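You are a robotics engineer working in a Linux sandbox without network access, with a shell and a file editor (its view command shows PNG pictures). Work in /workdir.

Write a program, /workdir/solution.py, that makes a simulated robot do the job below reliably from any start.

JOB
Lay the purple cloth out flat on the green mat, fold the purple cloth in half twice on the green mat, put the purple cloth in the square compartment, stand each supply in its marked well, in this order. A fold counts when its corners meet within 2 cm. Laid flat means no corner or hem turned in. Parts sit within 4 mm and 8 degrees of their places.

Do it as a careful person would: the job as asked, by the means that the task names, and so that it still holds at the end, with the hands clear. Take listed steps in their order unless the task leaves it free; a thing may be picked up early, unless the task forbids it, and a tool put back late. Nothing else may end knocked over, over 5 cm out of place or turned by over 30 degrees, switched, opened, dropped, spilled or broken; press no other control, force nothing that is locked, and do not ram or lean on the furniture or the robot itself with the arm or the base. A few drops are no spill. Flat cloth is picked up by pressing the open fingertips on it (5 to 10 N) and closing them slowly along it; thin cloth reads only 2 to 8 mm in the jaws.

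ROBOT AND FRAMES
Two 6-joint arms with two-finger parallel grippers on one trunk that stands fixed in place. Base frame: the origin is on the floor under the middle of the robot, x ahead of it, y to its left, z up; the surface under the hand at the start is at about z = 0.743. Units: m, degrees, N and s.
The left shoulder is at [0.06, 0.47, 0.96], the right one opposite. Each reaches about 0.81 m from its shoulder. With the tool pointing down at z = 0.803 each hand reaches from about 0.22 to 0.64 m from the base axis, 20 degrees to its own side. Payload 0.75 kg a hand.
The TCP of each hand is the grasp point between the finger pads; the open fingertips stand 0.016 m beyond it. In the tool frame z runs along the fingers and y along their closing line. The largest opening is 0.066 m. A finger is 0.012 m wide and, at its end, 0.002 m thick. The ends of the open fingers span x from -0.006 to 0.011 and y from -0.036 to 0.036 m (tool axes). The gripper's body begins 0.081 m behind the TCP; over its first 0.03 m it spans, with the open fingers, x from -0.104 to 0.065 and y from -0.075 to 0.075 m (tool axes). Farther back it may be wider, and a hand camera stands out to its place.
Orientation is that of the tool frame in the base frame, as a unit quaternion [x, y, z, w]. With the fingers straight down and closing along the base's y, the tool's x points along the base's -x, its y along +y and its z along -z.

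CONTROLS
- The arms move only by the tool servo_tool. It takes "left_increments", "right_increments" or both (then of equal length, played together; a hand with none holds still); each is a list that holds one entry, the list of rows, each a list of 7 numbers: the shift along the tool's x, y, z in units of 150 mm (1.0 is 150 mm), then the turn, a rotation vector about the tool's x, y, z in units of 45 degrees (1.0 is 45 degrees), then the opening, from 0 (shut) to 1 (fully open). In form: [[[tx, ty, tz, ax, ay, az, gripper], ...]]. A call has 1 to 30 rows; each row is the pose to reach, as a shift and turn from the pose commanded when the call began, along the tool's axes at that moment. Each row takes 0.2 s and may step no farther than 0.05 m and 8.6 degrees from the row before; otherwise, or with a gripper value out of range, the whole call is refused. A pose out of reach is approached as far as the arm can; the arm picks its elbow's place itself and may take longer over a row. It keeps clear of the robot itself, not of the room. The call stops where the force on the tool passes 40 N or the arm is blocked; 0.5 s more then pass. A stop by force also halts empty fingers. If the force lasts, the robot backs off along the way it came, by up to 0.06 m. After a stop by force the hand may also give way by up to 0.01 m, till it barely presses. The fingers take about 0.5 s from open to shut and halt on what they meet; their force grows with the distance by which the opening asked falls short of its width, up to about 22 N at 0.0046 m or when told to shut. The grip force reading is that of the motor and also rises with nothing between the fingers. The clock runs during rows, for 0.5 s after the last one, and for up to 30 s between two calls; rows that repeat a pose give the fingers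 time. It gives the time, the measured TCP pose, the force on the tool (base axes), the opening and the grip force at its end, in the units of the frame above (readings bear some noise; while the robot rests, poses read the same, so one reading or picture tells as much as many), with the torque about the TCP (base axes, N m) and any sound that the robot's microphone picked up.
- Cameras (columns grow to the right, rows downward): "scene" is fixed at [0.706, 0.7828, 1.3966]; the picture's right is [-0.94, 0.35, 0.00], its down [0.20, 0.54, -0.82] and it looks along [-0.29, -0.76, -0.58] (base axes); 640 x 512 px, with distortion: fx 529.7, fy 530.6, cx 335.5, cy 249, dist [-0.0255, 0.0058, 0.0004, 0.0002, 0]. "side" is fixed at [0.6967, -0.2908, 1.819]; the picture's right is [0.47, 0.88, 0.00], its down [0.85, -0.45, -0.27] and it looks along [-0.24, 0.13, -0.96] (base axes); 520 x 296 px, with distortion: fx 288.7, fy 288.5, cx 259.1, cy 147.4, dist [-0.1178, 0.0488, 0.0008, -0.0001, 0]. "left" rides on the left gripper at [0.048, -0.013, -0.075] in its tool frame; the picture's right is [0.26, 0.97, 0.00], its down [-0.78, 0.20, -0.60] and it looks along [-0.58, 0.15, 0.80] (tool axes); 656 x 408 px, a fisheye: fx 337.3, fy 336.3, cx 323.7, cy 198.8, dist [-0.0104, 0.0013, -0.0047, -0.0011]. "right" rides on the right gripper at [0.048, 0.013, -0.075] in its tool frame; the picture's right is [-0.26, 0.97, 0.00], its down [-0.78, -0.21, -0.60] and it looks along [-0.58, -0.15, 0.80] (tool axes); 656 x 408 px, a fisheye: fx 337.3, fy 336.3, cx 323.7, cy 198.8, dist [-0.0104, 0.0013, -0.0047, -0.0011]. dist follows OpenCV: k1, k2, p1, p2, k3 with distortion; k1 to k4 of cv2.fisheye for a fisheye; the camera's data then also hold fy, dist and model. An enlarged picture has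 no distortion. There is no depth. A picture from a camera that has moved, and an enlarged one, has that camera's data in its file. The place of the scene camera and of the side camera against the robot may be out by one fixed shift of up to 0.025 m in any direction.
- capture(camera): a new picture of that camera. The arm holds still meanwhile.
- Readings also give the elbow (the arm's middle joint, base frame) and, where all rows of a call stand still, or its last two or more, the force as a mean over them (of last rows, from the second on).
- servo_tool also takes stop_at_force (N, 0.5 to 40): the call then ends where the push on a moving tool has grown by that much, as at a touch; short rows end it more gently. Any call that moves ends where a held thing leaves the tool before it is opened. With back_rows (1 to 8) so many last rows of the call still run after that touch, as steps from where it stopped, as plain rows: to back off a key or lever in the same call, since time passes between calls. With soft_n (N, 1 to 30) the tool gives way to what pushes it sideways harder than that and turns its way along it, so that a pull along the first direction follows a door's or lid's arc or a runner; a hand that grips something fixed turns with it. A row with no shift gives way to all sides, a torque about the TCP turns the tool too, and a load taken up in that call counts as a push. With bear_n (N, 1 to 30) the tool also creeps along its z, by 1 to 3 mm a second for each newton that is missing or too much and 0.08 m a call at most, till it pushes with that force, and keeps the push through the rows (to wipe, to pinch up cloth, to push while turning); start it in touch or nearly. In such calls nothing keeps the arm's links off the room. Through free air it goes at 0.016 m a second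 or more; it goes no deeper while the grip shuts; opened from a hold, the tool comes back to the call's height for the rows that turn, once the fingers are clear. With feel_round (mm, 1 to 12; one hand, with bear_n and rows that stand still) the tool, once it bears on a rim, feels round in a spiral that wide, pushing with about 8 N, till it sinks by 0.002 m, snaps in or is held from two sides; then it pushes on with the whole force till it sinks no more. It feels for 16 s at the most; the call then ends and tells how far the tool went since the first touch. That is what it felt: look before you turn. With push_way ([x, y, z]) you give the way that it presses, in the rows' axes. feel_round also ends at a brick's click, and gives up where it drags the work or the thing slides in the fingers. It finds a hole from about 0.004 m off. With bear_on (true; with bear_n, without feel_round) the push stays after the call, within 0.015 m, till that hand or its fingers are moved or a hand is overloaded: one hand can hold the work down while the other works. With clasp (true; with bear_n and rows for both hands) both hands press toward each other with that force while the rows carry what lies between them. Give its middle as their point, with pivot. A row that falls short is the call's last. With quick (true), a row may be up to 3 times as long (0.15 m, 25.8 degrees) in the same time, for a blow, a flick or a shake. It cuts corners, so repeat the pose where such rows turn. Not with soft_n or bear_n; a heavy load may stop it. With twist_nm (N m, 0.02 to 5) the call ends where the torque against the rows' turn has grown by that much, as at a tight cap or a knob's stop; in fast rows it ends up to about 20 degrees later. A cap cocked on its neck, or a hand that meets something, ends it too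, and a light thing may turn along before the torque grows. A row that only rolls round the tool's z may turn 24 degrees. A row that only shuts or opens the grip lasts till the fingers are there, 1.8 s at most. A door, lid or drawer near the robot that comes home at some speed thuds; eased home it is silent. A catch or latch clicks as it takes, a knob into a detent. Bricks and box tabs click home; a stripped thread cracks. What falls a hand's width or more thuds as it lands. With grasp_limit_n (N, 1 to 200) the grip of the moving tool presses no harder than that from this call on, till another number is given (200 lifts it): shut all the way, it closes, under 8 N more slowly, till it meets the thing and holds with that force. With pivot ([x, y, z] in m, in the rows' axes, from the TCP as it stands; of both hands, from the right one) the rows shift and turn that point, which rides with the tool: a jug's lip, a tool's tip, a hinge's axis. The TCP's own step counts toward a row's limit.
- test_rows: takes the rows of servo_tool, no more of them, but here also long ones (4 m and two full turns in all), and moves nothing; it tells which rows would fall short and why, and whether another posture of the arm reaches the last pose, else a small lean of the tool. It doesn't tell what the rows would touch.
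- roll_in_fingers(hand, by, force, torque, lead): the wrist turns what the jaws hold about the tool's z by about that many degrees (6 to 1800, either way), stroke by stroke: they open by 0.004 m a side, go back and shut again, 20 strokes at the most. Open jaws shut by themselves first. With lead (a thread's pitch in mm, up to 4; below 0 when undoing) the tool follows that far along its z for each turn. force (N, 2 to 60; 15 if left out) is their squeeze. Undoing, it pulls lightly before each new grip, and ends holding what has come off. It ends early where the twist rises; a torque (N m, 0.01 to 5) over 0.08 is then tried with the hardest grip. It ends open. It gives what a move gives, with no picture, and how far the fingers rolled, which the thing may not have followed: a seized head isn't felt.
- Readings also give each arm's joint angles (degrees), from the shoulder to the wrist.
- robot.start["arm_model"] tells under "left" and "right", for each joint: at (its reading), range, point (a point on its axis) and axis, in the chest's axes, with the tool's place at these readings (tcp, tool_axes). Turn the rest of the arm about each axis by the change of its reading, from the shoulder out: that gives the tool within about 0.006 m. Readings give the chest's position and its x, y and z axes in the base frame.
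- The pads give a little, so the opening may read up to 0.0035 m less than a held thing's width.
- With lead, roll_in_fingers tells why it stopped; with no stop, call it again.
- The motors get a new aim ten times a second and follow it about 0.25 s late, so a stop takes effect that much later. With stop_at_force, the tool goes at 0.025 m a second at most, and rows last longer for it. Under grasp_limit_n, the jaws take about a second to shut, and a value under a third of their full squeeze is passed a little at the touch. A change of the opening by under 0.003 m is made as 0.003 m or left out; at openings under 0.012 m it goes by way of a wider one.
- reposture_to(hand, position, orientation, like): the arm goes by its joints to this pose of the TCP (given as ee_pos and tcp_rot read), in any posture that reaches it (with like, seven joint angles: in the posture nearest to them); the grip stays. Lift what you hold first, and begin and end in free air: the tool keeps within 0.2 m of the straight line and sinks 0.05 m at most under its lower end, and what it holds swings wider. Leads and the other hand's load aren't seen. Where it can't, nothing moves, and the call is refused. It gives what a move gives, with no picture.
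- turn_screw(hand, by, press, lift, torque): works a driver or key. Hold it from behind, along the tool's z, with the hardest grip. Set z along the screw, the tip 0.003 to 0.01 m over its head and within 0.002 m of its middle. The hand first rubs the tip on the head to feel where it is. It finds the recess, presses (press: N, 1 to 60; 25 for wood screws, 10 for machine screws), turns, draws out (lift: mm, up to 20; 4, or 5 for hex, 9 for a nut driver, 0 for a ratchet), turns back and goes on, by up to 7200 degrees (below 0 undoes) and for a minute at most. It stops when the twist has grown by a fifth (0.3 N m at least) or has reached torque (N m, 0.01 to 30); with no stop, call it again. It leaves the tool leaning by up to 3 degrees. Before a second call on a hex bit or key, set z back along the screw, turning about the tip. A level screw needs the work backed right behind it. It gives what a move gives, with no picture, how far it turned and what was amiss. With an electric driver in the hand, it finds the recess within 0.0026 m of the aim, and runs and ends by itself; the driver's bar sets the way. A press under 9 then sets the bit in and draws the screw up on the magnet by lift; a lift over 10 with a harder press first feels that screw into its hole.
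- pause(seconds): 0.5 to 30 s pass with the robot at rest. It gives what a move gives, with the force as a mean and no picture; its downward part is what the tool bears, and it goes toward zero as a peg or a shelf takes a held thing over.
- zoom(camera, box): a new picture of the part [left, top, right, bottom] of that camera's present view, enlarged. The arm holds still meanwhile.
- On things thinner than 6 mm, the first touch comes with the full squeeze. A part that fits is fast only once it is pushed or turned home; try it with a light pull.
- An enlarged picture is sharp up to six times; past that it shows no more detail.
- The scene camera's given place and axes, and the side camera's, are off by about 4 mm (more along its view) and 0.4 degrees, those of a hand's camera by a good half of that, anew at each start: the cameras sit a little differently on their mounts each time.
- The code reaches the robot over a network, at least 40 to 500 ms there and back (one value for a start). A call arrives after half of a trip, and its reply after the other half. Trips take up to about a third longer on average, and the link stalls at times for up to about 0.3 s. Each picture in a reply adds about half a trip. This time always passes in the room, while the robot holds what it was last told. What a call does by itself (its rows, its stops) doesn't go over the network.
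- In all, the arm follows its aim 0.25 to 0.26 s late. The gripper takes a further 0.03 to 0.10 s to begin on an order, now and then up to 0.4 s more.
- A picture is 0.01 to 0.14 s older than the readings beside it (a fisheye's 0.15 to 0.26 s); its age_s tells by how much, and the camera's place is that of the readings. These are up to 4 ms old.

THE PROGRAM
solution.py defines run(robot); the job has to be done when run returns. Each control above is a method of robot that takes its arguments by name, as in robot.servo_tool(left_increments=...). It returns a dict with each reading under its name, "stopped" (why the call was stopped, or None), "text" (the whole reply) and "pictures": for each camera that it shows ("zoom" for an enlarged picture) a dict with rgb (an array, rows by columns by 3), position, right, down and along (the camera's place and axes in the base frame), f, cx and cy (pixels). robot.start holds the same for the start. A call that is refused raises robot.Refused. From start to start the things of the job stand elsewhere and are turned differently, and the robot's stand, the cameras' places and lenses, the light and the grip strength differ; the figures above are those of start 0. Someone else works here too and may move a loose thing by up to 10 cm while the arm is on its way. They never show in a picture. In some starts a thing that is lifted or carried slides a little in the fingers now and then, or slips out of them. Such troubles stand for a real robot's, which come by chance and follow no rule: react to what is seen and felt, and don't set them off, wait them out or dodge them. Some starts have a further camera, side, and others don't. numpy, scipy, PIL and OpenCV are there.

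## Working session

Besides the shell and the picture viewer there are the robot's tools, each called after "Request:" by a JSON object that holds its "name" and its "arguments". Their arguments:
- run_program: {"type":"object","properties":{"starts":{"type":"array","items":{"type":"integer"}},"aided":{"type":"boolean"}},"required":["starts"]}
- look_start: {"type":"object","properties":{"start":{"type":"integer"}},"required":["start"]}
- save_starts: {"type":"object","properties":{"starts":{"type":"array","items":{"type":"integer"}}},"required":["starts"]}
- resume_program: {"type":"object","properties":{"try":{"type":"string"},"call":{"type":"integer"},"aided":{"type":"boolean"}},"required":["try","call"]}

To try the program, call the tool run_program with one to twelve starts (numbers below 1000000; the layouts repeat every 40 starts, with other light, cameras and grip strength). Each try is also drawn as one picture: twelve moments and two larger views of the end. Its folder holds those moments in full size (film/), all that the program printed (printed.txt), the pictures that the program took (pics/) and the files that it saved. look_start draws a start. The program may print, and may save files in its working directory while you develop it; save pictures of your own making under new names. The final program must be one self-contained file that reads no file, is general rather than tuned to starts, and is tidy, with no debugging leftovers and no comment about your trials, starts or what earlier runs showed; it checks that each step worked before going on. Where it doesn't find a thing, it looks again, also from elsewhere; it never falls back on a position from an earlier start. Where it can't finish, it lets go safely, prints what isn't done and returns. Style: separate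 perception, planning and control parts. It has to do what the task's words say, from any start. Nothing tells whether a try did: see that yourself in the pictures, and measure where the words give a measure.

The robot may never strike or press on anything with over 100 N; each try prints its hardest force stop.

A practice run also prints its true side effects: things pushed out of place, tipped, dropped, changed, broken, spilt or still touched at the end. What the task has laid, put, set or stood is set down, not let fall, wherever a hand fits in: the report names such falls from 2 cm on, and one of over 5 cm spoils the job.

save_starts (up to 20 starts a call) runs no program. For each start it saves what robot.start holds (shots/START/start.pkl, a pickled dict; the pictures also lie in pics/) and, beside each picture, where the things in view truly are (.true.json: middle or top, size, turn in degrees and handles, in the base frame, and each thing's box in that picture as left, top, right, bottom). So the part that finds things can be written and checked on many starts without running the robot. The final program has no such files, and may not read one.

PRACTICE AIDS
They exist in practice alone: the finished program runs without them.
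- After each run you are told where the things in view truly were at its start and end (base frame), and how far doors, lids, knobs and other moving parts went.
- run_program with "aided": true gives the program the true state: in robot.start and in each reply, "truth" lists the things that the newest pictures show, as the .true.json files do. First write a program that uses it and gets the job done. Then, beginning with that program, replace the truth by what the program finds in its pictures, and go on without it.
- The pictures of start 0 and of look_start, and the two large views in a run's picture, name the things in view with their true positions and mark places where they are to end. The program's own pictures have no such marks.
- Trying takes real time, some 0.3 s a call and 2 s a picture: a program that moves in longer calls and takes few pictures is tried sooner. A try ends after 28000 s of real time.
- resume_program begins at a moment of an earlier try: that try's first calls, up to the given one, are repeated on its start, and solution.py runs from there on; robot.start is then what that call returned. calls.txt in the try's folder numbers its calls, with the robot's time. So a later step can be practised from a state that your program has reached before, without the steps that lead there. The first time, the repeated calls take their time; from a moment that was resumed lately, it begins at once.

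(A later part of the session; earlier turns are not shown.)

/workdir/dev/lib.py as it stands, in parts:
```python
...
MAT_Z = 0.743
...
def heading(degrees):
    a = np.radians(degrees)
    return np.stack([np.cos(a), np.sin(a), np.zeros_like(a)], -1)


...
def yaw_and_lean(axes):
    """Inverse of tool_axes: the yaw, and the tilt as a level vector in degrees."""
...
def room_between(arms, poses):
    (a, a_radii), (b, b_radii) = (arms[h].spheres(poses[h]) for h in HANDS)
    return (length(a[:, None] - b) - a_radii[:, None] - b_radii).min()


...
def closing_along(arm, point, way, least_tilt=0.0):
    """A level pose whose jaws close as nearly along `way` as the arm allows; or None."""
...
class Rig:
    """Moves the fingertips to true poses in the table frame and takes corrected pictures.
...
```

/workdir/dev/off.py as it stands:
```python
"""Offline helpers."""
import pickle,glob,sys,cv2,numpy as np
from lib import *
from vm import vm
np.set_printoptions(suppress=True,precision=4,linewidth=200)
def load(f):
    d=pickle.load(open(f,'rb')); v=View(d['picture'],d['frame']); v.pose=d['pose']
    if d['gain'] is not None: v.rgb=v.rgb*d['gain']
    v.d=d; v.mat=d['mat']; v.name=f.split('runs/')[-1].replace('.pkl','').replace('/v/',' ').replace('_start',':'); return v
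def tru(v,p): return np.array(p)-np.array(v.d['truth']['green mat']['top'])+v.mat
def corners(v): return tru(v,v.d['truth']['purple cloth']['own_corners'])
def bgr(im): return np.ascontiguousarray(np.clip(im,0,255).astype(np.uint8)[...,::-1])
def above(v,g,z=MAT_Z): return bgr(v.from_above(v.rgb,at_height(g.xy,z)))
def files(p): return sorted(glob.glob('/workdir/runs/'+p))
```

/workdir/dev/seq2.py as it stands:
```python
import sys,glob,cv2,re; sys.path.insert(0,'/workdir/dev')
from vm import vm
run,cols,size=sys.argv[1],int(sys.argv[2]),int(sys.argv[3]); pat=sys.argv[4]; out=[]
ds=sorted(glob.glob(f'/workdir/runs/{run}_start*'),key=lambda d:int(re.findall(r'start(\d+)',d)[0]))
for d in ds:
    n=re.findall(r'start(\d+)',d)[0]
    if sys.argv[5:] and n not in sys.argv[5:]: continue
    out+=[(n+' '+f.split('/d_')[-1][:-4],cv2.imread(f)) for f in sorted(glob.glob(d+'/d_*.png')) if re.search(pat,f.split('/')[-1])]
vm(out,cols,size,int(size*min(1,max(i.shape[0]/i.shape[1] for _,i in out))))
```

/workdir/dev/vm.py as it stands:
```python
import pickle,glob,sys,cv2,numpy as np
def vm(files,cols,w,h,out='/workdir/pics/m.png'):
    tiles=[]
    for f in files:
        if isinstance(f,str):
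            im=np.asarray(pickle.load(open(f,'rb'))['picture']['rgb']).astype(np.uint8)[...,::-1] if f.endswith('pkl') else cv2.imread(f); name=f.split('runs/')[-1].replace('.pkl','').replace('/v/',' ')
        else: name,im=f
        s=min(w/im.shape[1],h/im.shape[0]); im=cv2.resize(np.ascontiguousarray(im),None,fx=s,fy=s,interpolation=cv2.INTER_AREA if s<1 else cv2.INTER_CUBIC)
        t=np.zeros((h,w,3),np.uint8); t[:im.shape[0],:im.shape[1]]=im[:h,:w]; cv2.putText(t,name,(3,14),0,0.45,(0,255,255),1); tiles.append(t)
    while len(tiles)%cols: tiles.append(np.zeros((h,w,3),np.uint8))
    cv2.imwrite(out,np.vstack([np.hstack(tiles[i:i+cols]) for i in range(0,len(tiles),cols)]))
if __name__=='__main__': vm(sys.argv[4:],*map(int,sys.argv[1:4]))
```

```bash
cd /workdir/dev; cat > t3.py <<'E'
from off import *
class R: start=pickle.load(open('/workdir/shots/0/start.pkl','rb'))
rig=Rig(R); d=heading(65); e=heading(-25)
for cx in (.46,.475):
  for cy in (-.01,-.03,-.05,-.08):
    c=np.array([cx,cy,MAT_Z]); hold={"left": closing_along(rig.arms["left"], c-0.064*e, d, 38), "right": closing_along(rig.arms["right"], c+0.064*e, d)}
    print(cx,cy,[t is not None and (round(yaw_and_lean(t[:3,:3])[0]),yaw_and_lean(t[:3,:3])[1].round()) for t in hold.values()], all(t is not None for t in hold.values()) and room_between(rig.arms,hold))
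E
python3 t3.py; grep -c . /tmp/dry_start0/log.txt; grep RES /tmp/dry_start0/log.txt | tail -5 | cut -c1-150
```

```text
0.46 -0.01 [(-25, array([ 34., -16.,   0.])), (-17, array([ 33., -10.,   0.]))] -0.03638648938693306
0.46 -0.03 [(-25, array([ 34., -16.,   0.])), (-25, array([ 29., -14.,   0.]))] -0.03229055158147495
0.46 -0.05 [(-25, array([ 34., -16.,   0.])), (-25, array([ 9., -4.,  0.]))] 0.03044492422541753
0.46 -0.08 [(-25, array([ 34., -16.,   0.])), (-25, array([0., 0., 0.]))] 0.043684973002091676
0.475 -0.01 [(-25, array([ 34., -16.,   0.])), (-9, array([28., -4.,  0.]))] -0.010245781379495458
0.475 -0.03 [(-25, array([ 34., -16.,   0.])), (-17, array([24., -7.,  0.]))] -0.006471394574219649
0.475 -0.05 [(-25, array([ 34., -16.,   0.])), (-25, array([19., -9.,  0.]))] 0.004406693258759489
0.475 -0.08 [(-25, array([ 34., -16.,   0.])), (-25, array([ 4., -2.,  0.]))] 0.037790524293614874
166
[#205 365s r6] RES spread 0.046 35 cf [1, 1, 1, 1] ef [2, 2, 2, 2] z [0, 0, 0, 0] sides [329, 330, 327, 329] 1
[#217 390s r6] RES fold1 [0, 0, 0] [0, 0, 0] z [0, 0, 0, 0] sides [164, 330, 167, 333] cf [2, 1, 1, 2]
[#217 390s r6] RES no room None
[#219 391s r6] RES no room None
[#224 397s r6] RES undo 0.002 -1.2
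```

Request:
{"name": "run_program", "arguments": {"starts": [0,1,2,3,4,5,6,7,8,9,10,11], "aided": true}}

```text
start 0: the program ran to its end; ended at 593 s after 264 calls; force stops 0; side effects: none; picture: runs/013_start0/film.png
truly, at the start (base frame, m): purple cloth middle [0.605, 0.352, 0.762], its own corners [[0.504, 0.399, 0.741], [0.586, 0.323, 0.741], [0.605, 0.249, 0.741], [0.646, 0.43, 0.741]], 18% lying open; green mat top [0.525, -0.04, 0.743], turned -90.0 degrees; square compartment top [0.552, -0.395, 0.745], turned -90.0 degrees; small foam ball middle [0.478, 0.426, 0.762], turned 7.0 degrees; small glue pot middle [0.48, 0.291, 0.761], turned -96.0 degrees; blue pin tube middle [0.483, 0.227, 0.764], turned -100.0 degrees; red ribbon roll middle [0.353, 0.324, 0.755], turned 89.0 degrees; gold thread bobbin middle [0.35, 0.438, 0.76], turned -61.0 degrees; wooden kit case middle [0.51, -0.395, 0.752], turned -90.0 degrees
truly, at the end (base frame, m): purple cloth middle [0.502, 0.05, 0.749], its own corners [[0.473, 0.156, 0.744], [0.531, 0.002, 0.751], [0.471, 0.159, 0.761], [0.44, 0.149, 0.744]], 27% lying open; green mat top [0.525, -0.04, 0.743], turned -90.0 degrees; square compartment top [0.552, -0.395, 0.745], turned -90.0 degrees; small foam ball middle [0.478, 0.426, 0.762], turned 7.0 degrees; small glue pot middle [0.48, 0.291, 0.761], turned -96.0 degrees; blue pin tube middle [0.483, 0.227, 0.764], turned -100.0 degrees; red ribbon roll middle [0.353, 0.324, 0.755], turned 89.0 degrees; gold thread bobbin middle [0.35, 0.438, 0.76], turned -61.0 degrees; wooden kit case middle [0.51, -0.395, 0.752], turned -90.0 degrees

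start 1: the program ran to its end; ended at 678 s after 358 calls; force stops 60, the hardest at 47 N; side effects: none; picture: runs/013_start1/film.png
truly, at the start (base frame, m): purple cloth middle [0.511, 0.307, 0.759], its own corners [[0.429, 0.35, 0.741], [0.479, 0.272, 0.741], [0.472, 0.205, 0.741], [0.633, 0.333, 0.743]], 22% lying open; green mat top [0.425, -0.04, 0.743], turned -90.0 degrees; square compartment top [0.452, -0.395, 0.745], turned -90.0 degrees; small foam ball middle [0.295, 0.341, 0.762], turned 97.0 degrees; small glue pot middle [0.466, 0.413, 0.761], turned -123.0 degrees; blue pin tube middle [0.356, 0.336, 0.764], turned 62.0 degrees; red ribbon roll middle [0.268, 0.268, 0.755], turned 174.0 degrees; gold thread bobbin middle [0.28, 0.205, 0.76], turned 173.0 degrees
truly, at the end (base frame, m): purple cloth middle [0.523, -0.08, 0.753], its own corners [[0.59, -0.223, 0.744], [0.435, -0.087, 0.744], [0.674, 0.038, 0.741], [0.398, 0.021, 0.744]], 38% lying open; green mat top [0.425, -0.04, 0.743], turned -90.0 degrees; square compartment top [0.452, -0.395, 0.745], turned -90.0 degrees; small foam ball middle [0.295, 0.341, 0.762], turned 97.0 degrees; small glue pot middle [0.466, 0.413, 0.761], turned -123.0 degrees; blue pin tube middle [0.356, 0.336, 0.764], turned 62.0 degrees; red ribbon roll middle [0.268, 0.268, 0.755], turned 174.0 degrees; gold thread bobbin middle [0.279, 0.207, 0.76], turned 172.0 degrees; wooden kit case middle [0.41, -0.395, 0.752], turned -90.0 degrees

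start 2: the program ran to its end; ended at 522 s after 243 calls; force stops 5, the hardest at 52 N; side effects: none; picture: runs/013_start2/film.png
truly, at the start (base frame, m): purple cloth middle [0.493, 0.319, 0.762], its own corners [[0.431, 0.41, 0.741], [0.456, 0.295, 0.741], [0.454, 0.218, 0.741], [0.588, 0.375, 0.741]], 21% lying open; green mat top [0.425, -0.04, 0.743], turned -90.0 degrees; square compartment top [0.452, -0.395, 0.745], turned -90.0 degrees; small foam ball middle [0.318, 0.416, 0.762], turned -176.0 degrees; small glue pot middle [0.283, 0.287, 0.761], turned -179.0 degrees; blue pin tube middle [0.38, 0.317, 0.764], turned 25.0 degrees; red ribbon roll middle [0.393, 0.388, 0.755], turned -64.0 degrees; gold thread bobbin middle [0.263, 0.233, 0.76], turned 78.0 degrees
truly, at the end (base frame, m): purple cloth middle [0.495, -0.109, 0.75], its own corners [[0.413, 0.016, 0.757], [0.411, 0.006, 0.752], [0.667, -0.102, 0.741], [0.615, -0.073, 0.744]], 37% lying open; green mat top [0.425, -0.04, 0.743], turned -90.0 degrees; square compartment top [0.452, -0.395, 0.745], turned -90.0 degrees; small foam ball middle [0.318, 0.416, 0.762], turned -176.0 degrees; small glue pot middle [0.283, 0.287, 0.761], turned -179.0 degrees; blue pin tube middle [0.38, 0.317, 0.764], turned 25.0 degrees; red ribbon roll middle [0.393, 0.388, 0.755], turned -64.0 degrees; gold thread bobbin middle [0.263, 0.233, 0.76], turned 78.0 degrees; wooden kit case middle [0.41, -0.395, 0.752], turned -90.0 degrees

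start 3: the program ran to its end; ended at 431 s after 197 calls; force stops 0; side effects: none; picture: runs/013_start3/film.png
truly, at the start (base frame, m): purple cloth middle [0.518, 0.305, 0.76], its own corners [[0.438, 0.366, 0.741], [0.491, 0.267, 0.741], [0.502, 0.184, 0.741], [0.623, 0.32, 0.742]], 21% lying open; green mat top [0.425, -0.04, 0.743], turned -90.0 degrees; square compartment top [0.452, -0.395, 0.745], turned -90.0 degrees; small foam ball middle [0.309, 0.388, 0.762], turned 131.0 degrees; small glue pot middle [0.326, 0.229, 0.761], turned -176.0 degrees; blue pin tube middle [0.395, 0.439, 0.764], turned -85.0 degrees; red ribbon roll middle [0.321, 0.311, 0.755], turned -90.0 degrees; gold thread bobbin middle [0.375, 0.328, 0.76], turned -111.0 degrees; wooden kit case middle [0.41, -0.395, 0.752], turned -90.0 degrees
truly, at the end (base frame, m): purple cloth middle [0.45, 0.032, 0.751], its own corners [[0.637, 0.161, 0.741], [0.409, 0.049, 0.744], [0.235, -0.041, 0.753], [0.406, 0.085, 0.744]], 41% lying open; green mat top [0.425, -0.04, 0.743], turned -90.0 degrees; square compartment top [0.452, -0.395, 0.745], turned -90.0 degrees; small foam ball middle [0.309, 0.388, 0.762], turned 131.0 degrees; small glue pot middle [0.326, 0.229, 0.761], turned -176.0 degrees; blue pin tube middle [0.395, 0.439, 0.764], turned -85.0 degrees; red ribbon roll middle [0.321, 0.311, 0.755], turned -90.0 degrees; gold thread bobbin middle [0.375, 0.328, 0.76], turned -111.0 degrees; wooden kit case middle [0.41, -0.395, 0.752], turned -90.0 degrees

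start 4: the program ran to its end; ended at 524 s after 235 calls; force stops 0; side effects: none; picture: runs/013_start4/film.png
truly, at the start (base frame, m): purple cloth middle [0.533, 0.323, 0.762], its own corners [[0.449, 0.377, 0.741], [0.502, 0.286, 0.741], [0.503, 0.214, 0.741], [0.653, 0.369, 0.743]], 21% lying open; green mat top [0.475, -0.04, 0.743], turned -90.0 degrees; square compartment top [0.502, -0.395, 0.745], turned -90.0 degrees; small foam ball middle [0.43, 0.313, 0.762], turned -84.0 degrees; small glue pot middle [0.328, 0.225, 0.761], turned -143.0 degrees; blue pin tube middle [0.412, 0.246, 0.764], turned 143.0 degrees; red ribbon roll middle [0.308, 0.42, 0.755], turned -12.0 degrees; gold thread bobbin middle [0.37, 0.315, 0.76], turned 8.0 degrees
truly, at the end (base frame, m): purple cloth middle [0.486, 0.035, 0.748], its own corners [[0.461, 0.15, 0.751], [0.453, 0.162, 0.746], [0.459, 0.164, 0.748], [0.481, -0.076, 0.746]], 29% lying open; green mat top [0.475, -0.04, 0.743], turned -90.0 degrees; square compartment top [0.502, -0.395, 0.745], turned -90.0 degrees; small foam ball middle [0.424, 0.305, 0.762], turned -86.0 degrees; small glue pot middle [0.328, 0.225, 0.761], turned -143.0 degrees; blue pin tube middle [0.412, 0.246, 0.764], turned 143.0 degrees; red ribbon roll middle [0.308, 0.42, 0.755], turned -12.0 degrees; gold thread bobbin middle [0.37, 0.315, 0.76], turned 8.0 degrees; wooden kit case middle [0.46, -0.395, 0.752], turned -90.0 degrees

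start 5: the program ran to its end; ended at 581 s after 256 calls; force stops 6, the hardest at 54 N; side effects: none; picture: runs/013_start5/film.png
truly, at the start (base frame, m): purple cloth middle [0.469, 0.286, 0.763], its own corners [[0.389, 0.356, 0.741], [0.44, 0.255, 0.741], [0.431, 0.181, 0.741], [0.537, 0.352, 0.741]], 20% lying open; green mat top [0.375, -0.04, 0.743], turned -90.0 degrees; square compartment top [0.402, -0.395, 0.745], turned -90.0 degrees; small foam ball middle [0.405, 0.425, 0.762], turned 96.0 degrees; small glue pot middle [0.32, 0.236, 0.761], turned -145.0 degrees; blue pin tube middle [0.337, 0.332, 0.764], turned 37.0 degrees; red ribbon roll middle [0.239, 0.245, 0.755], turned -146.0 degrees; gold thread bobbin middle [0.234, 0.366, 0.76], turned 34.0 degrees
truly, at the end (base frame, m): purple cloth middle [0.515, 0.057, 0.75], its own corners [[0.501, -0.046, 0.744], [0.491, 0.158, 0.756], [0.463, 0.193, 0.755], [0.513, 0.15, 0.744]], 31% lying open; green mat top [0.375, -0.04, 0.743], turned -90.0 degrees; square compartment top [0.402, -0.395, 0.745], turned -90.0 degrees; small foam ball middle [0.405, 0.425, 0.762], turned 96.0 degrees; small glue pot middle [0.32, 0.236, 0.761], turned -145.0 degrees; blue pin tube middle [0.337, 0.332, 0.764], turned 37.0 degrees; red ribbon roll middle [0.239, 0.245, 0.755], turned -146.0 degrees; gold thread bobbin middle [0.234, 0.366, 0.76], turned 34.0 degrees; wooden kit case middle [0.36, -0.395, 0.752], turned -90.0 degrees

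start 6: the program ran to its end; ended at 666 s after 306 calls; force stops 0; side effects: none; picture: runs/013_start6/film.png
truly, at the start (base frame, m): purple cloth middle [0.525, 0.302, 0.763], its own corners [[0.456, 0.383, 0.741], [0.485, 0.268, 0.741], [0.479, 0.192, 0.741], [0.649, 0.363, 0.742]], 26% lying open; green mat top [0.425, -0.04, 0.743], turned -90.0 degrees; square compartment top [0.452, -0.395, 0.745], turned -90.0 degrees; small foam ball middle [0.334, 0.355, 0.762], turned 18.0 degrees; small glue pot middle [0.307, 0.288, 0.761], turned 159.0 degrees; blue pin tube middle [0.347, 0.22, 0.764], turned -168.0 degrees; red ribbon roll middle [0.42, 0.46, 0.755], turned 156.0 degrees; gold thread bobbin middle [0.366, 0.291, 0.76], turned -18.0 degrees; wooden kit case middle [0.41, -0.395, 0.752], turned -90.0 degrees
truly, at the end (base frame, m): purple cloth middle [0.47, -0.098, 0.755], its own corners [[0.41, 0.005, 0.745], [0.421, 0.001, 0.752], [0.471, -0.069, 0.744], [0.541, -0.021, 0.744]], 29% lying open; green mat top [0.425, -0.04, 0.743], turned -90.0 degrees; square compartment top [0.452, -0.395, 0.745], turned -90.0 degrees; small foam ball middle [0.334, 0.355, 0.762], turned 18.0 degrees; small glue pot middle [0.307, 0.288, 0.761], turned 159.0 degrees; blue pin tube middle [0.347, 0.221, 0.764], turned -166.0 degrees; red ribbon roll middle [0.42, 0.46, 0.755], turned 156.0 degrees; gold thread bobbin middle [0.366, 0.291, 0.76], turned -18.0 degrees; wooden kit case middle [0.41, -0.395, 0.752], turned -90.0 degrees

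start 7: the program ran to its end; ended at 540 s after 245 calls; force stops 0; side effects: none; picture: runs/013_start7/film.png
truly, at the start (base frame, m): purple cloth middle [0.509, 0.316, 0.761], its own corners [[0.459, 0.428, 0.752], [0.447, 0.271, 0.741], [0.455, 0.208, 0.741], [0.58, 0.387, 0.741]], 24% lying open; green mat top [0.425, -0.04, 0.743], turned -90.0 degrees; square compartment top [0.452, -0.395, 0.745], turned -90.0 degrees; small foam ball middle [0.267, 0.352, 0.762], turned 103.0 degrees; small glue pot middle [0.358, 0.309, 0.761], turned -131.0 degrees; blue pin tube middle [0.463, 0.388, 0.764], turned 133.0 degrees; red ribbon roll middle [0.384, 0.431, 0.755], turned -39.0 degrees; gold thread bobbin middle [0.351, 0.228, 0.76], turned -143.0 degrees
truly, at the end (base frame, m): purple cloth middle [0.472, 0.082, 0.75], its own corners [[0.454, 0.201, 0.751], [0.436, 0.144, 0.749], [0.439, 0.013, 0.764], [0.458, 0.199, 0.741]], 26% lying open; green mat top [0.425, -0.04, 0.743], turned -90.0 degrees; square compartment top [0.452, -0.395, 0.745], turned -90.0 degrees; small foam ball middle [0.267, 0.352, 0.762], turned 103.0 degrees; small glue pot middle [0.358, 0.309, 0.761], turned -131.0 degrees; blue pin tube middle [0.463, 0.388, 0.764], turned 133.0 degrees; red ribbon roll middle [0.384, 0.431, 0.755], turned -39.0 degrees; gold thread bobbin middle [0.351, 0.228, 0.76], turned -143.0 degrees; wooden kit case middle [0.41, -0.395, 0.752], turned -90.0 degrees

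start 8: the program ran to its end; ended at 528 s after 231 calls; force stops 0; side effects: none; picture: runs/013_start8/film.png
truly, at the start (base frame, m): purple cloth middle [0.662, 0.312, 0.761], its own corners [[0.601, 0.4, 0.741], [0.57, 0.289, 0.741], [0.581, 0.257, 0.742], [0.705, 0.332, 0.78]], 20% lying open; green mat top [0.525, -0.04, 0.743], turned -90.0 degrees; square compartment top [0.552, -0.395, 0.745], turned -90.0 degrees; small foam ball middle [0.385, 0.367, 0.762], turned -76.0 degrees; small glue pot middle [0.381, 0.285, 0.761], turned -175.0 degrees; blue pin tube middle [0.443, 0.372, 0.764], turned 106.0 degrees; red ribbon roll middle [0.349, 0.22, 0.755], turned -3.0 degrees; gold thread bobbin middle [0.491, 0.227, 0.76], turned 126.0 degrees
truly, at the end (base frame, m): purple cloth middle [0.504, 0.044, 0.748], its own corners [[0.459, 0.157, 0.747], [0.491, 0.01, 0.761], [0.468, 0.152, 0.749], [0.452, 0.151, 0.744]], 26% lying open; green mat top [0.525, -0.04, 0.743], turned -90.0 degrees; square compartment top [0.552, -0.395, 0.745], turned -90.0 degrees; small foam ball middle [0.385, 0.367, 0.762], turned -76.0 degrees; small glue pot middle [0.381, 0.285, 0.761], turned -175.0 degrees; blue pin tube middle [0.443, 0.372, 0.764], turned 106.0 degrees; red ribbon roll middle [0.349, 0.22, 0.755], turned -3.0 degrees; gold thread bobbin middle [0.492, 0.229, 0.76], turned 120.0 degrees; wooden kit case middle [0.51, -0.395, 0.752], turned -90.0 degrees

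start 9: the program ran to its end; ended at 471 s after 229 calls; force stops 0; side effects: none; picture: runs/013_start9/film.png
truly, at the start (base frame, m): purple cloth middle [0.543, 0.315, 0.764], its own corners [[0.48, 0.409, 0.741], [0.48, 0.29, 0.741], [0.474, 0.235, 0.743], [0.617, 0.385, 0.747]], 20% lying open; green mat top [0.425, -0.04, 0.743], turned -90.0 degrees; square compartment top [0.452, -0.395, 0.745], turned -90.0 degrees; small foam ball middle [0.387, 0.381, 0.762], turned -85.0 degrees; small glue pot middle [0.262, 0.223, 0.761], turned 122.0 degrees; blue pin tube middle [0.279, 0.403, 0.764], turned -134.0 degrees; red ribbon roll middle [0.391, 0.236, 0.755], turned 4.0 degrees; gold thread bobbin middle [0.299, 0.287, 0.76], turned -27.0 degrees
truly, at the end (base frame, m): purple cloth middle [0.492, 0.054, 0.749], its own corners [[0.425, 0.147, 0.748], [0.423, 0.147, 0.756], [0.427, 0.153, 0.758], [0.52, 0.012, 0.754]], 25% lying open; green mat top [0.425, -0.04, 0.743], turned -90.0 degrees; square compartment top [0.452, -0.395, 0.745], turned -90.0 degrees; small foam ball middle [0.387, 0.381, 0.762], turned -85.0 degrees; small glue pot middle [0.262, 0.223, 0.761], turned 122.0 degrees; blue pin tube middle [0.279, 0.403, 0.764], turned -134.0 degrees; red ribbon roll middle [0.391, 0.236, 0.755], turned 4.0 degrees; gold thread bobbin middle [0.299, 0.287, 0.76], turned -27.0 degrees; wooden kit case middle [0.41, -0.395, 0.752], turned -90.0 degrees

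start 10: the program ran to its end; ended at 482 s after 211 calls; force stops 0; side effects: none; picture: runs/013_start10/film.png
truly, at the start (base frame, m): purple cloth middle [0.503, 0.325, 0.763], its own corners [[0.413, 0.382, 0.741], [0.476, 0.288, 0.741], [0.489, 0.209, 0.741], [0.575, 0.387, 0.741]], 20% lying open; green mat top [0.425, -0.04, 0.743], turned -90.0 degrees; square compartment top [0.452, -0.395, 0.745], turned -90.0 degrees; small foam ball middle [0.294, 0.489, 0.762], turned -121.0 degrees; small glue pot middle [0.397, 0.433, 0.761], turned 137.0 degrees; blue pin tube middle [0.301, 0.234, 0.764], turned -55.0 degrees; red ribbon roll middle [0.364, 0.298, 0.755], turned 152.0 degrees; gold thread bobbin middle [0.402, 0.219, 0.76], turned 17.0 degrees; wooden kit case middle [0.41, -0.395, 0.752], turned -90.0 degrees
truly, at the end (base frame, m): purple cloth middle [0.429, -0.101, 0.748], its own corners [[0.385, 0.01, 0.744], [0.415, 0.004, 0.748], [0.388, -0.001, 0.748], [0.382, -0.022, 0.744]], 27% lying open; green mat top [0.425, -0.04, 0.743], turned -90.0 degrees; square compartment top [0.452, -0.395, 0.745], turned -90.0 degrees; small foam ball middle [0.294, 0.489, 0.762], turned -121.0 degrees; small glue pot middle [0.397, 0.433, 0.761], turned 137.0 degrees; blue pin tube middle [0.301, 0.234, 0.764], turned -55.0 degrees; red ribbon roll middle [0.364, 0.298, 0.755], turned 152.0 degrees; gold thread bobbin middle [0.402, 0.219, 0.76], turned 17.0 degrees; wooden kit case middle [0.41, -0.395, 0.752], turned -90.0 degrees

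start 11: the program ran to its end; ended at 510 s after 208 calls; force stops 0; side effects: none; picture: runs/013_start11/film.png
truly, at the start (base frame, m): purple cloth middle [0.594, 0.295, 0.759], its own corners [[0.511, 0.334, 0.741], [0.564, 0.255, 0.741], [0.56, 0.185, 0.741], [0.709, 0.331, 0.744]], 22% lying open; green mat top [0.475, -0.04, 0.743], turned -90.0 degrees; square compartment top [0.502, -0.395, 0.745], turned -90.0 degrees; small foam ball middle [0.413, 0.321, 0.762], turned -142.0 degrees; small glue pot middle [0.337, 0.242, 0.761], turned -37.0 degrees; blue pin tube middle [0.387, 0.401, 0.764], turned -7.0 degrees; red ribbon roll middle [0.402, 0.243, 0.755], turned 101.0 degrees; gold thread bobbin middle [0.311, 0.451, 0.76], turned -41.0 degrees
truly, at the end (base frame, m): purple cloth middle [0.443, -0.008, 0.747], its own corners [[0.363, -0.15, 0.744], [0.287, -0.124, 0.744], [0.446, 0.17, 0.744], [0.499, 0.128, 0.748]], 53% lying open; green mat top [0.475, -0.04, 0.743], turned -90.0 degrees; square compartment top [0.502, -0.395, 0.745], turned -90.0 degrees; small foam ball middle [0.413, 0.321, 0.762], turned -142.0 degrees; small glue pot middle [0.337, 0.242, 0.761], turned -37.0 degrees; blue pin tube middle [0.387, 0.401, 0.764], turned -7.0 degrees; red ribbon roll middle [0.402, 0.243, 0.755], turned 101.0 degrees; gold thread bobbin middle [0.311, 0.451, 0.76], turned -41.0 degrees; wooden kit case middle [0.46, -0.395, 0.752], turned -90.0 degrees
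```

```bash
cd /workdir/dev; cat > res.sh <<'E'
#!/bin/bash
# res.sh RUN REGEX [width]
for d in $(ls -d /workdir/runs/$1_start* | sort -V); do grep -E "$2" $d/log.txt | sed -E "s/^\[#([0-9]+) [^]]*\] (RES )?/${d##*start}:\1 /; s/, /,/g; s/ +/ /g"; done | cut -c1-${3:-170}
E
chmod +x res.sh; ./res.sh 013 'RES (open|spread|flip|pinchfail s|fold1)'
```

```text
0:79 open 0.032 4
0:90 spread 0.024 35 cf [1,7,4,4] ef [6,2,4,3] z [1,7,1,3] sides [329,298,335,306] 0.88
0:102 spread 0.024 0 cf [1,11,4,4] ef [5,2,4,2] z [2,5,1,2] sides [337,297,334,305] 0.9
0:113 spread 0.024 35 cf [3,8,5,4] ef [4,2,4,2] z [1,8,1,2] sides [337,299,334,306] 0.9
0:124 spread 0.024 0 cf [9,0,1,41] ef [6,53,35,32] z [-10,-10,23,-10] sides [107,113,107,113] 0.31
0:181 open 0.032 5
0:194 spread 0.034 0 cf [10,15,8,6] ef [4,8,4,2] z [1,1,7,1] sides [315,329,335,328] 0.94
0:207 spread 0.034 35 cf [10,20,7,5] ef [4,9,3,3] z [3,1,8,1] sides [325,335,329,325] 0.95
0:218 spread 0.034 0 cf [4,12,6,5] ef [6,5,4,2] z [-2,1,8,1] sides [329,325,334,323] 0.96
0:223 pinchfail spread
0:239 fold1 [-28,-15,0] [-34,-16,0] z [1,1,1,1] sides [163,337,180,344] cf [3,2,3,17]
2:61 open 0.032 2
2:65 pinchfail spread
2:70 pinchfail spread
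2:75 pinchfail spread
2:80 pinchfail spread
2:96 fold1 [63,-38,0] [41,-38,1] z [1,1,1,0] sides [208,353,177,318] cf [21,18,2,6]
2:174 open 0.032 3
2:187 spread 0.024 0 cf [1,0,4,18] ef [2,2,4,4] z [21,13,1,16] sides [331,267,337,278] 0.81
2:198 spread 0.024 35 cf [2,5,6,16] ef [5,3,3,3] z [17,17,1,16] sides [325,281,336,287] 0.84
2:210 spread 0.024 0 cf [2,6,5,17] ef [7,3,3,2] z [17,14,1,16] sides [330,289,335,300] 0.87
2:219 spread 0.024 35 cf [1,5,5,18] ef [2,2,2,2] z [5,15,1,16] sides [332,295,335,311] 0.89
2:231 fold1 [41,-15,0] [53,-25,-8] z [1,1,1,9] sides [178,336,185,347] cf [12,3,0,7]
3:61 open 0.032 2
3:62 pinchfail spread
3:67 pinchfail spread
3:72 pinchfail spread
3:77 pinchfail spread
3:93 fold1 [12,-3,-1] [44,-3,-3] z [1,2,4,7] sides [170,326,183,334] cf [9,3,5,8]
3:142 open 0.032 2
3:155 spread 0.034 35 cf [6,2,4,2] ef [7,4,2,3] z [10,2,-2,3] sides [333,319,337,324] 0.95
3:165 fold1 [-18,-6,-5] [2,-7,15] z [10,15,19,4] sides [150,335,168,343] cf [1,4,2,9]
4:75 open 0.032 3
4:87 spread 0.034 0 cf [15,0,4,2] ef [5,2,2,2] z [1,1,7,3] sides [331,319,331,338] 0.97
4:100 spread 0.034 35 cf [12,1,4,2] ef [5,2,3,2] z [1,3,7,3] sides [331,323,330,336] 0.96
4:112 spread 0.034 0 cf [19,1,4,2] ef [7,2,2,2] z [1,2,7,3] sides [333,322,330,341] 0.96
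4:124 spread 0.034 35 cf [8,0,4,2] ef [5,2,2,2] z [4,1,8,3] sides [331,321,332,334] 0.96
4:136 fold1 [31,-1,-2] [-29,-6,5] z [1,3,8,3] sides [178,332,171,339] cf [3,2,5,6]
4:185 open 0.032 1
4:197 spread 0.046 35 cf [5,4,3,1] ef [3,3,3,3] z [1,6,1,14] sides [336,336,332,324] 0.97
4:209 fold1 [0,-5,8] [0,-5,-3] z [9,1,2,5] sides [167,336,163,339] cf [4,2,1,7]
5:80 open 0.032 4
5:84 pinchfail spread
5:89 pinchfail spread
5:94 pinchfail spread
5:99 pinchfail spread
5:116 fold1 [25,-8,-2] [-31,-29,-15] z [3,5,7,22] sides [180,294,181,308] cf [7,1,1,26]
5:177 open 0.032 2
5:183 pinchfail spread
5:200 spread 0.024 0 cf [9,2,8,7] ef [11,3,3,3] z [6,1,3,8] sides [315,318,338,301] 0.89
5:210 spread 0.024 35 cf [6,8,8,2] ef [8,2,3,8] z [4,1,0,-2] sides [311,306,306,307] 0.84
5:222 spread 0.024 0 cf [1,7,8,1] ef [7,2,2,10] z [1,5,3,1] sides [313,310,303,302] 0.84
5:234 fold1 [-47,-6,1] [66,-21,-2] z [2,1,1,3] sides [184,333,174,327] cf [9,5,16,4]
6:61 open 0.032 2
6:73 spread 0.024 35 cf [4,8,0,4] ef [5,2,3,2] z [8,14,2,-1] sides [334,332,329,325] 0.97
6:85 fold1 [0,-12,-10] [1,-5,-3] z [1,11,1,4] sides [165,335,165,341] cf [4,1,1,3]
6:231 open 0.032 9
6:243 flip 0.034 0 cf [3,5,0,20] ef [3,3,7,4] z [1,4,11,9] sides [332,317,333,344] 0.96
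6:258 spread 0.034 35 cf [0,4,4,16] ef [4,2,5,3] z [1,1,14,11] sides [331,313,333,324] 0.93
6:269 spread 0.034 0 cf [1,11,4,17] ef [5,3,7,4] z [1,14,13,11] sides [332,310,335,325] 0.93
6:282 spread 0.034 35 cf [3,5,5,17] ef [4,8,5,3] z [1,13,14,10] sides [328,308,336,327] 0.91
6:295 fold1 [20,-3,-15] [43,-1,0] z [1,16,1,1] sides [158,338,178,336] cf [2,2,0,15]
7:58 open 0.032 2
7:70 spread 0.034 35 cf [4,10,1,5] ef [7,2,3,2] z [1,1,5,8] sides [334,328,333,327] 0.96
7:83 fold1 [-4,-1,0] [16,-1,0] z [1,1,1,1] sides [165,335,164,339] cf [4,1,0,5]
7:195 open 0.032 7
7:206 spread 0.046 0 cf [1,5,4,10] ef [5,2,2,6] z [17,4,6,8] sides [324,320,335,331] 0.94
7:218 fold1 [-12,-5,-3] [4,-8,-21] z [1,4,2,23] sides [168,335,162,330] cf [6,5,1,1]
8:84 open 0.032 4
8:96 spread 0.046 35 cf [6,3,5,3] ef [3,2,2,3] z [5,1,1,1] sides [335,322,334,339] 0.97
8:109 fold1 [6,-5,0] [2,-2,-7] z [6,6,1,8] sides [165,337,167,340] cf [3,2,2,4]
8:157 open 0.032 1
8:170 spread 0.024 0 cf [8,3,15,14] ef [6,8,4,3] z [6,-1,1,1] sides [293,278,323,338] 0.83
8:181 spread 0.024 35 cf [8,7,15,14] ef [6,9,7,3] z [4,2,1,1] sides [299,284,317,341] 0.85
8:194 spread 0.024 0 cf [10,5,10,5] ef [3,9,3,2] z [1,6,12,1] sides [335,331,334,335] 0.98
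8:204 fold1 [-24,-25,-16] [-4,-7,-3] z [1,17,2,5] sides [170,337,166,339] cf [8,4,2,4]
9:62 open 0.032 2
9:71 spread 0.024 0 cf [6,6,3,4] ef [5,2,2,2] z [1,4,1,17] sides [330,332,338,327] 0.96
9:83 fold1 [-1,-2,-8] [-6,-7,0] z [2,10,1,1] sides [167,335,167,340] cf [7,1,0,10]
9:159 open 0.032 3
9:176 spread 0.034 35 cf [19,1,12,13] ef [8,5,5,4] z [17,2,11,5] sides [333,323,329,334] 0.95
9:188 spread 0.034 0 cf [8,3,9,7] ef [3,4,6,8] z [1,1,11,1] sides [327,319,337,337] 0.96
9:200 fold1 [-36,-11,-3] [0,-2,10] z [1,4,16,6] sides [161,335,170,333] cf [7,9,1,8]
10:58 open 0.032 2
10:71 spread 0.034 0 cf [5,1,2,4] ef [5,2,2,2] z [25,1,1,1] sides [336,320,335,322] 0.95
10:80 fold1 [-16,-15,0] [-36,-17,1] z [1,1,3,2] sides [171,336,183,353] cf [5,4,3,16]
10:137 open 0.032 1
10:153 spread 0.046 35 cf [7,4,3,6] ef [6,3,2,11] z [2,3,4,4] sides [321,247,342,306] 0.8
10:166 spread 0.046 0 cf [21,2,3,3] ef [12,2,3,5] z [1,7,2,5] sides [334,246,334,312] 0.82
10:178 flip 0.046 35 cf [4,4,7,11] ef [3,8,19,3] z [3,2,0,13] sides [334,300,329,293] 0.86
10:191 spread 0.046 0 cf [1,3,5,7] ef [7,2,4,4] z [1,1,7,25] sides [335,323,336,311] 0.93
10:201 fold1 [13,-2,-8] [-14,-3,0] z [1,9,1,1] sides [155,338,163,337] cf [1,0,0,4]
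11:57 open 0.032 2
11:69 spread 0.046 0 cf [1,1,5,6] ef [3,2,3,3] z [-1,0,1,1] sides [332,316,331,320] 0.94
11:82 spread 0.046 35 cf [4,1,5,6] ef [3,2,3,3] z [2,1,1,1] sides [333,319,331,317] 0.93
11:95 fold1 [26,-2,0] [35,-7,0] z [1,1,1,1] sides [181,337,181,336] cf [2,1,1,4]
11:144 open 0.032 2
11:157 spread 0.024 35 cf [1,4,5,15] ef [4,3,3,5] z [1,1,4,21] sides [332,315,334,318] 0.93
11:169 spread 0.024 0 cf [3,2,4,15] ef [7,2,2,6] z [2,1,3,22] sides [332,318,335,301] 0.9
11:182 spread 0.024 35 cf [2,3,6,14] ef [7,3,2,5] z [1,1,3,21] sides [332,314,336,297] 0.9
11:193 spread 0.024 0 cf [12,5,5,15] ef [4,2,3,7] z [-68,-38,3,22] sides [329,303,333,278] 0.84
11:206 fold1 [-80,-9,0] [66,-16,4] z [1,1,5,1] sides [182,336,176,341] cf [10,1,1,10]
```

```bash
cd /workdir/dev; ./res.sh 013 'RES (carry|hang|chew|no|pinchfail F|  +(pinched|laid|free|patted|hang))'
```

```text
0:239 carry 30_0_28
0:246 pinched [0.0022,0.003] [[-21,-3,-6],[1,-17,-8]]
0:250 laid lying [[-15,-10,1],[15,10,1]] held [[9,-31,7],[131,-105,9]] moved [-2,0] spread 174
0:251 free lying [[-15,-10,1],[15,10,1]] held [[12,-4,19],[126,-109,8]] moved [-6,7] spread 173
0:262 patted lying [[-14,-10,1],[14,10,1]] held [[11,11,18],[130,-106,8]] moved [-9,5] spread 173
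2:96 carry 40_30_28
2:103 pinched [0.0018,0.002] [[55,-59,-6],[-21,2,-3]]
2:107 laid lying [[25,-17,1],[-25,17,9]] held [[179,-146,25],[23,-23,11]] moved [-9,-1] spread 261
2:108 free lying [[25,-20,1],[-25,20,4]] held [[160,-161,24],[27,-12,22]] moved [-9,18] spread 258
2:120 patted lying [[25,-19,1],[-25,19,5]] held [[158,-163,24],[28,-1,23]] moved [-11,18] spread 258
2:231 hang 0.048
2:236 pinched [0.0024,0.0024]
2:238 hang [[130,-13,-2],[-91,-18,24],[58,18,1],[-97,13,19]] spread 229
2:239 laid [[153,3,-2],[-122,-11,9],[94,6,1],[-124,2,14]] spread 277
2:240 free [[154,4,-2],[-123,-11,9],[95,7,1],[-126,-1,14]] spread 280
3:93 hang 0.048
3:101 chew [0.0097,0.0037]
3:102 chew [0.0097,0.0037]
3:102 pinched [0.0097,0.0037]
3:104 hang [[21,-22,1],[-55,-19,25],[66,32,4],[-32,9,18]] spread 131
3:105 laid [[23,20,1],[-57,-34,8],[75,21,14],[-40,-7,12]] spread 144
3:106 free [[24,22,1],[-56,-31,8],[77,23,14],[-45,-14,10]] spread 144
3:165 carry 16_30_22
3:172 pinched [0.0018,0.0018] [[-18,-1,-4],[19,-16,0]]
3:176 laid lying [[1,-3,14],[-1,3,5]] held [[0,-21,10],[177,-157,13]] moved [-3,1] spread 240
3:177 free lying [[1,-3,15],[-1,3,3]] held [[2,-17,14],[180,-158,11]] moved [-6,2] spread 242
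3:188 patted lying [[-1,-3,11],[1,3,3]] held [[3,-18,10],[185,-155,11]] moved [-13,3] spread 243
4:136 carry 16_0_28
4:141 chew [0.0018,0.0025]
4:141 pinched [0.0018,0.0025] [[2,-1,5],[17,-26,-5]]
4:145 laid lying [[-14,-3,7],[14,3,3]] held [[19,-29,21],[130,-147,15]] moved [-5,3] spread 204
4:146 free lying [[-14,-2,7],[14,2,3]] held [[15,-16,17],[112,-159,17]] moved [-3,21] spread 202
4:160 patted lying [[-14,-2,7],[14,2,1]] held [[0,-51,14],[118,-157,16]] moved [-8,20] spread 203
4:209 carry 30_30_22
4:216 pinched [0.0011,0.0017] [[-19,-3,8],[-22,-6,-10]]
4:220 laid lying [[-1,-3,4],[1,3,7]] held [[8,-18,22],[123,-202,3]] moved [1,2] spread 239
4:221 free lying [[-1,-3,3],[1,3,5]] held [[11,-8,13],[119,-206,3]] moved [1,2] spread 240
4:233 patted lying [[-2,-2,3],[2,2,5]] held [[10,-10,8],[126,-204,3]] moved [-5,3] spread 241
5:116 carry 30_0_28
5:123 pinched [0.0013,0.0029] [[9,-30,-3],[-12,-1,3]]
5:127 laid lying [[-16,-12,7],[16,12,18]] held [[40,-41,14],[19,-27,13]] moved [0,0] spread 63
5:128 free lying [[-16,-12,7],[16,12,16]] held [[36,-36,23],[11,-30,11]] moved [-2,35] spread 58
5:141 patted lying [[-16,-12,4],[16,12,14]] held [[49,35,13],[12,-41,9]] moved [-9,36] spread 85
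5:234 carry 40_30_22
5:237 pinched [0.0019,0.0019] [[-30,-5,8],[24,-16,-4]]
5:241 laid lying [[35,-5,1],[-35,5,8]] held [[13,-10,22],[132,-170,1]] moved [-5,-4] spread 242
5:242 free lying [[33,-11,1],[-33,11,9]] held [[7,-11,18],[99,-194,1]] moved [-1,37] spread 244
5:254 patted lying [[32,-8,1],[-32,8,12]] held [[9,-11,13],[107,-190,1]] moved [-8,35] spread 242
6:85 carry 40_0_28
6:92 pinched [0.0021,0.004] [[-30,-32,-5],[-24,-13,-3]]
6:96 laid lying [[1,-2,1],[-1,2,4]] held [[121,-124,17],[14,-35,12]] moved [-3,1] spread 176
6:97 free lying [[1,-2,1],[-1,2,4]] held [[89,-149,9],[19,-23,30]] moved [0,27] spread 176
6:111 patted lying [[1,-2,1],[-1,2,4]] held [[93,-147,9],[22,21,15]] moved [-5,28] spread 182
6:295 hang 0.048
6:299 pinched [0.0027,0.0034]
6:301 hang [[40,-36,1],[-34,-9,16],[-52,31,30],[46,13,1]] spread 110
6:302 laid [[32,-39,1],[-48,-1,8],[-53,7,9],[69,34,1]] spread 127
6:303 free [[34,-38,1],[-45,2,9],[-57,-1,1],[68,37,1]] spread 134
7:83 hang 0.048
7:88 pinched [0.0026,0.0029]
7:90 hang [[-56,1,13],[-9,-32,1],[108,17,1],[-43,14,19]] spread 165
7:91 laid [[-32,-24,15],[-22,-20,5],[115,38,1],[-61,6,1]] spread 179
7:92 free [[-31,-23,14],[-21,-18,6],[116,35,1],[-63,7,1]] spread 182
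7:218 carry 16_30_28
7:224 chew [0.0018,0.0026]
7:224 pinched [0.0018,0.0026] [[-6,-16,6],[-2,-1,-5]]
7:228 laid lying [[4,5,1],[-4,-5,21]] held [[118,-140,22],[21,-37,9]] moved [-8,10] spread 185
7:229 free lying [[5,1,-2],[-5,-1,15]] held [[63,-178,22],[3,-53,5]] moved [2,56] spread 190
7:243 patted lying [[2,0,-2],[-2,0,8]] held [[64,-176,21],[6,-59,6]] moved [0,55] spread 189
8:109 carry 16_30_22
8:114 pinched [0.0018,0.0018] [[0,0,-3],[-10,0,10]]
8:118 laid lying [[0,0,1],[0,0,8]] held [[13,-19,10],[4,-10,22]] moved [2,1] spread 23
8:119 free lying [[1,-2,1],[-1,2,6]] held [[9,-12,8],[5,-1,6]] moved [1,4] spread 17
8:132 patted lying [[2,-1,1],[-2,1,6]] held [[8,-12,8],[4,-1,6]] moved [-8,4] spread 16
8:204 carry 30_30_28
8:209 pinched [0.0021,0.0021] [[-6,0,7],[3,0,-6]]
8:213 laid lying [[-2,-4,2],[2,4,5]] held [[26,-19,24],[89,-116,18]] moved [-1,-1] spread 148
8:214 free lying [[-1,-4,1],[1,4,4]] held [[14,3,7],[89,-116,18]] moved [-3,-1] spread 148
8:229 patted lying [[-2,-4,1],[2,4,4]] held [[12,4,6],[95,-114,18]] moved [-11,-1] spread 150
9:83 carry 30_30_22
9:90 pinched [0.0016,0.0016] [[-25,-12,-1],[-7,-1,10]]
9:94 laid lying [[-3,-4,1],[3,4,1]] held [[110,-181,19],[23,-14,20]] moved [0,0] spread 214
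9:95 free lying [[-4,-3,0],[4,3,1]] held [[83,-197,19],[9,-7,9]] moved [1,32] spread 216
9:108 patted lying [[-4,-3,-1],[4,3,-2]] held [[95,-193,19],[8,-6,7]] moved [-9,31] spread 216
9:200 carry 40_30_28
9:206 pinched [0.0019,0.0032] [[-36,-13,7],[8,-7,-7]]
9:210 laid lying [[0,-1,15],[0,1,6]] held [[4,-18,29],[137,-84,17]] moved [-8,-5] spread 161
9:211 free lying [[0,-1,15],[0,1,5]] held [[8,8,21],[139,-84,12]] moved [-9,-4] spread 163
9:227 patted lying [[-1,0,13],[1,0,5]] held [[0,7,15],[143,-84,11]] moved [-15,-3] spread 169
10:80 carry 40_30_22
10:86 pinched [0.0015,0.0019] [[-31,-6,9],[-22,-2,-10]]
10:90 laid lying [[-16,-11,4],[16,11,3]] held [[14,1,22],[147,-148,5]] moved [-6,-5] spread 213
10:91 free lying [[-16,-11,4],[16,11,3]] held [[15,5,12],[147,-150,4]] moved [-5,-2] spread 215
10:108 patted lying [[-16,-11,3],[16,11,2]] held [[15,22,4],[150,-161,14]] moved [-7,-1] spread 227
10:201 hang 0.048
10:204 pinched [0.0031,0.0031]
10:206 hang [[-1,4,13],[-7,-15,19],[-13,11,43],[22,0,16]] spread 36
10:207 laid [[-11,9,2],[-2,-24,1],[-4,0,7],[18,15,6]] spread 44
10:208 free [[-13,8,1],[0,-22,1],[-4,-2,5],[17,16,5]] spread 42
11:95 hang 0.048
11:100 pinched [0.0026,0.005]
11:102 hang [[18,-28,1],[-37,-5,14],[49,26,1],[-30,7,15]] spread 92
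11:103 laid [[24,1,1],[-42,-15,14],[53,23,15],[-34,-9,12]] spread 102
11:104 free [[23,1,1],[-41,-16,14],[53,23,15],[-35,-8,10]] spread 101
11:206 no room None
11:207 no room None
```

```bash
cd /workdir/dev; python3 seq2.py 013 7 270 '_(S_|F1|F2_)' 0 4 8 11
```

```text
(no output)
```

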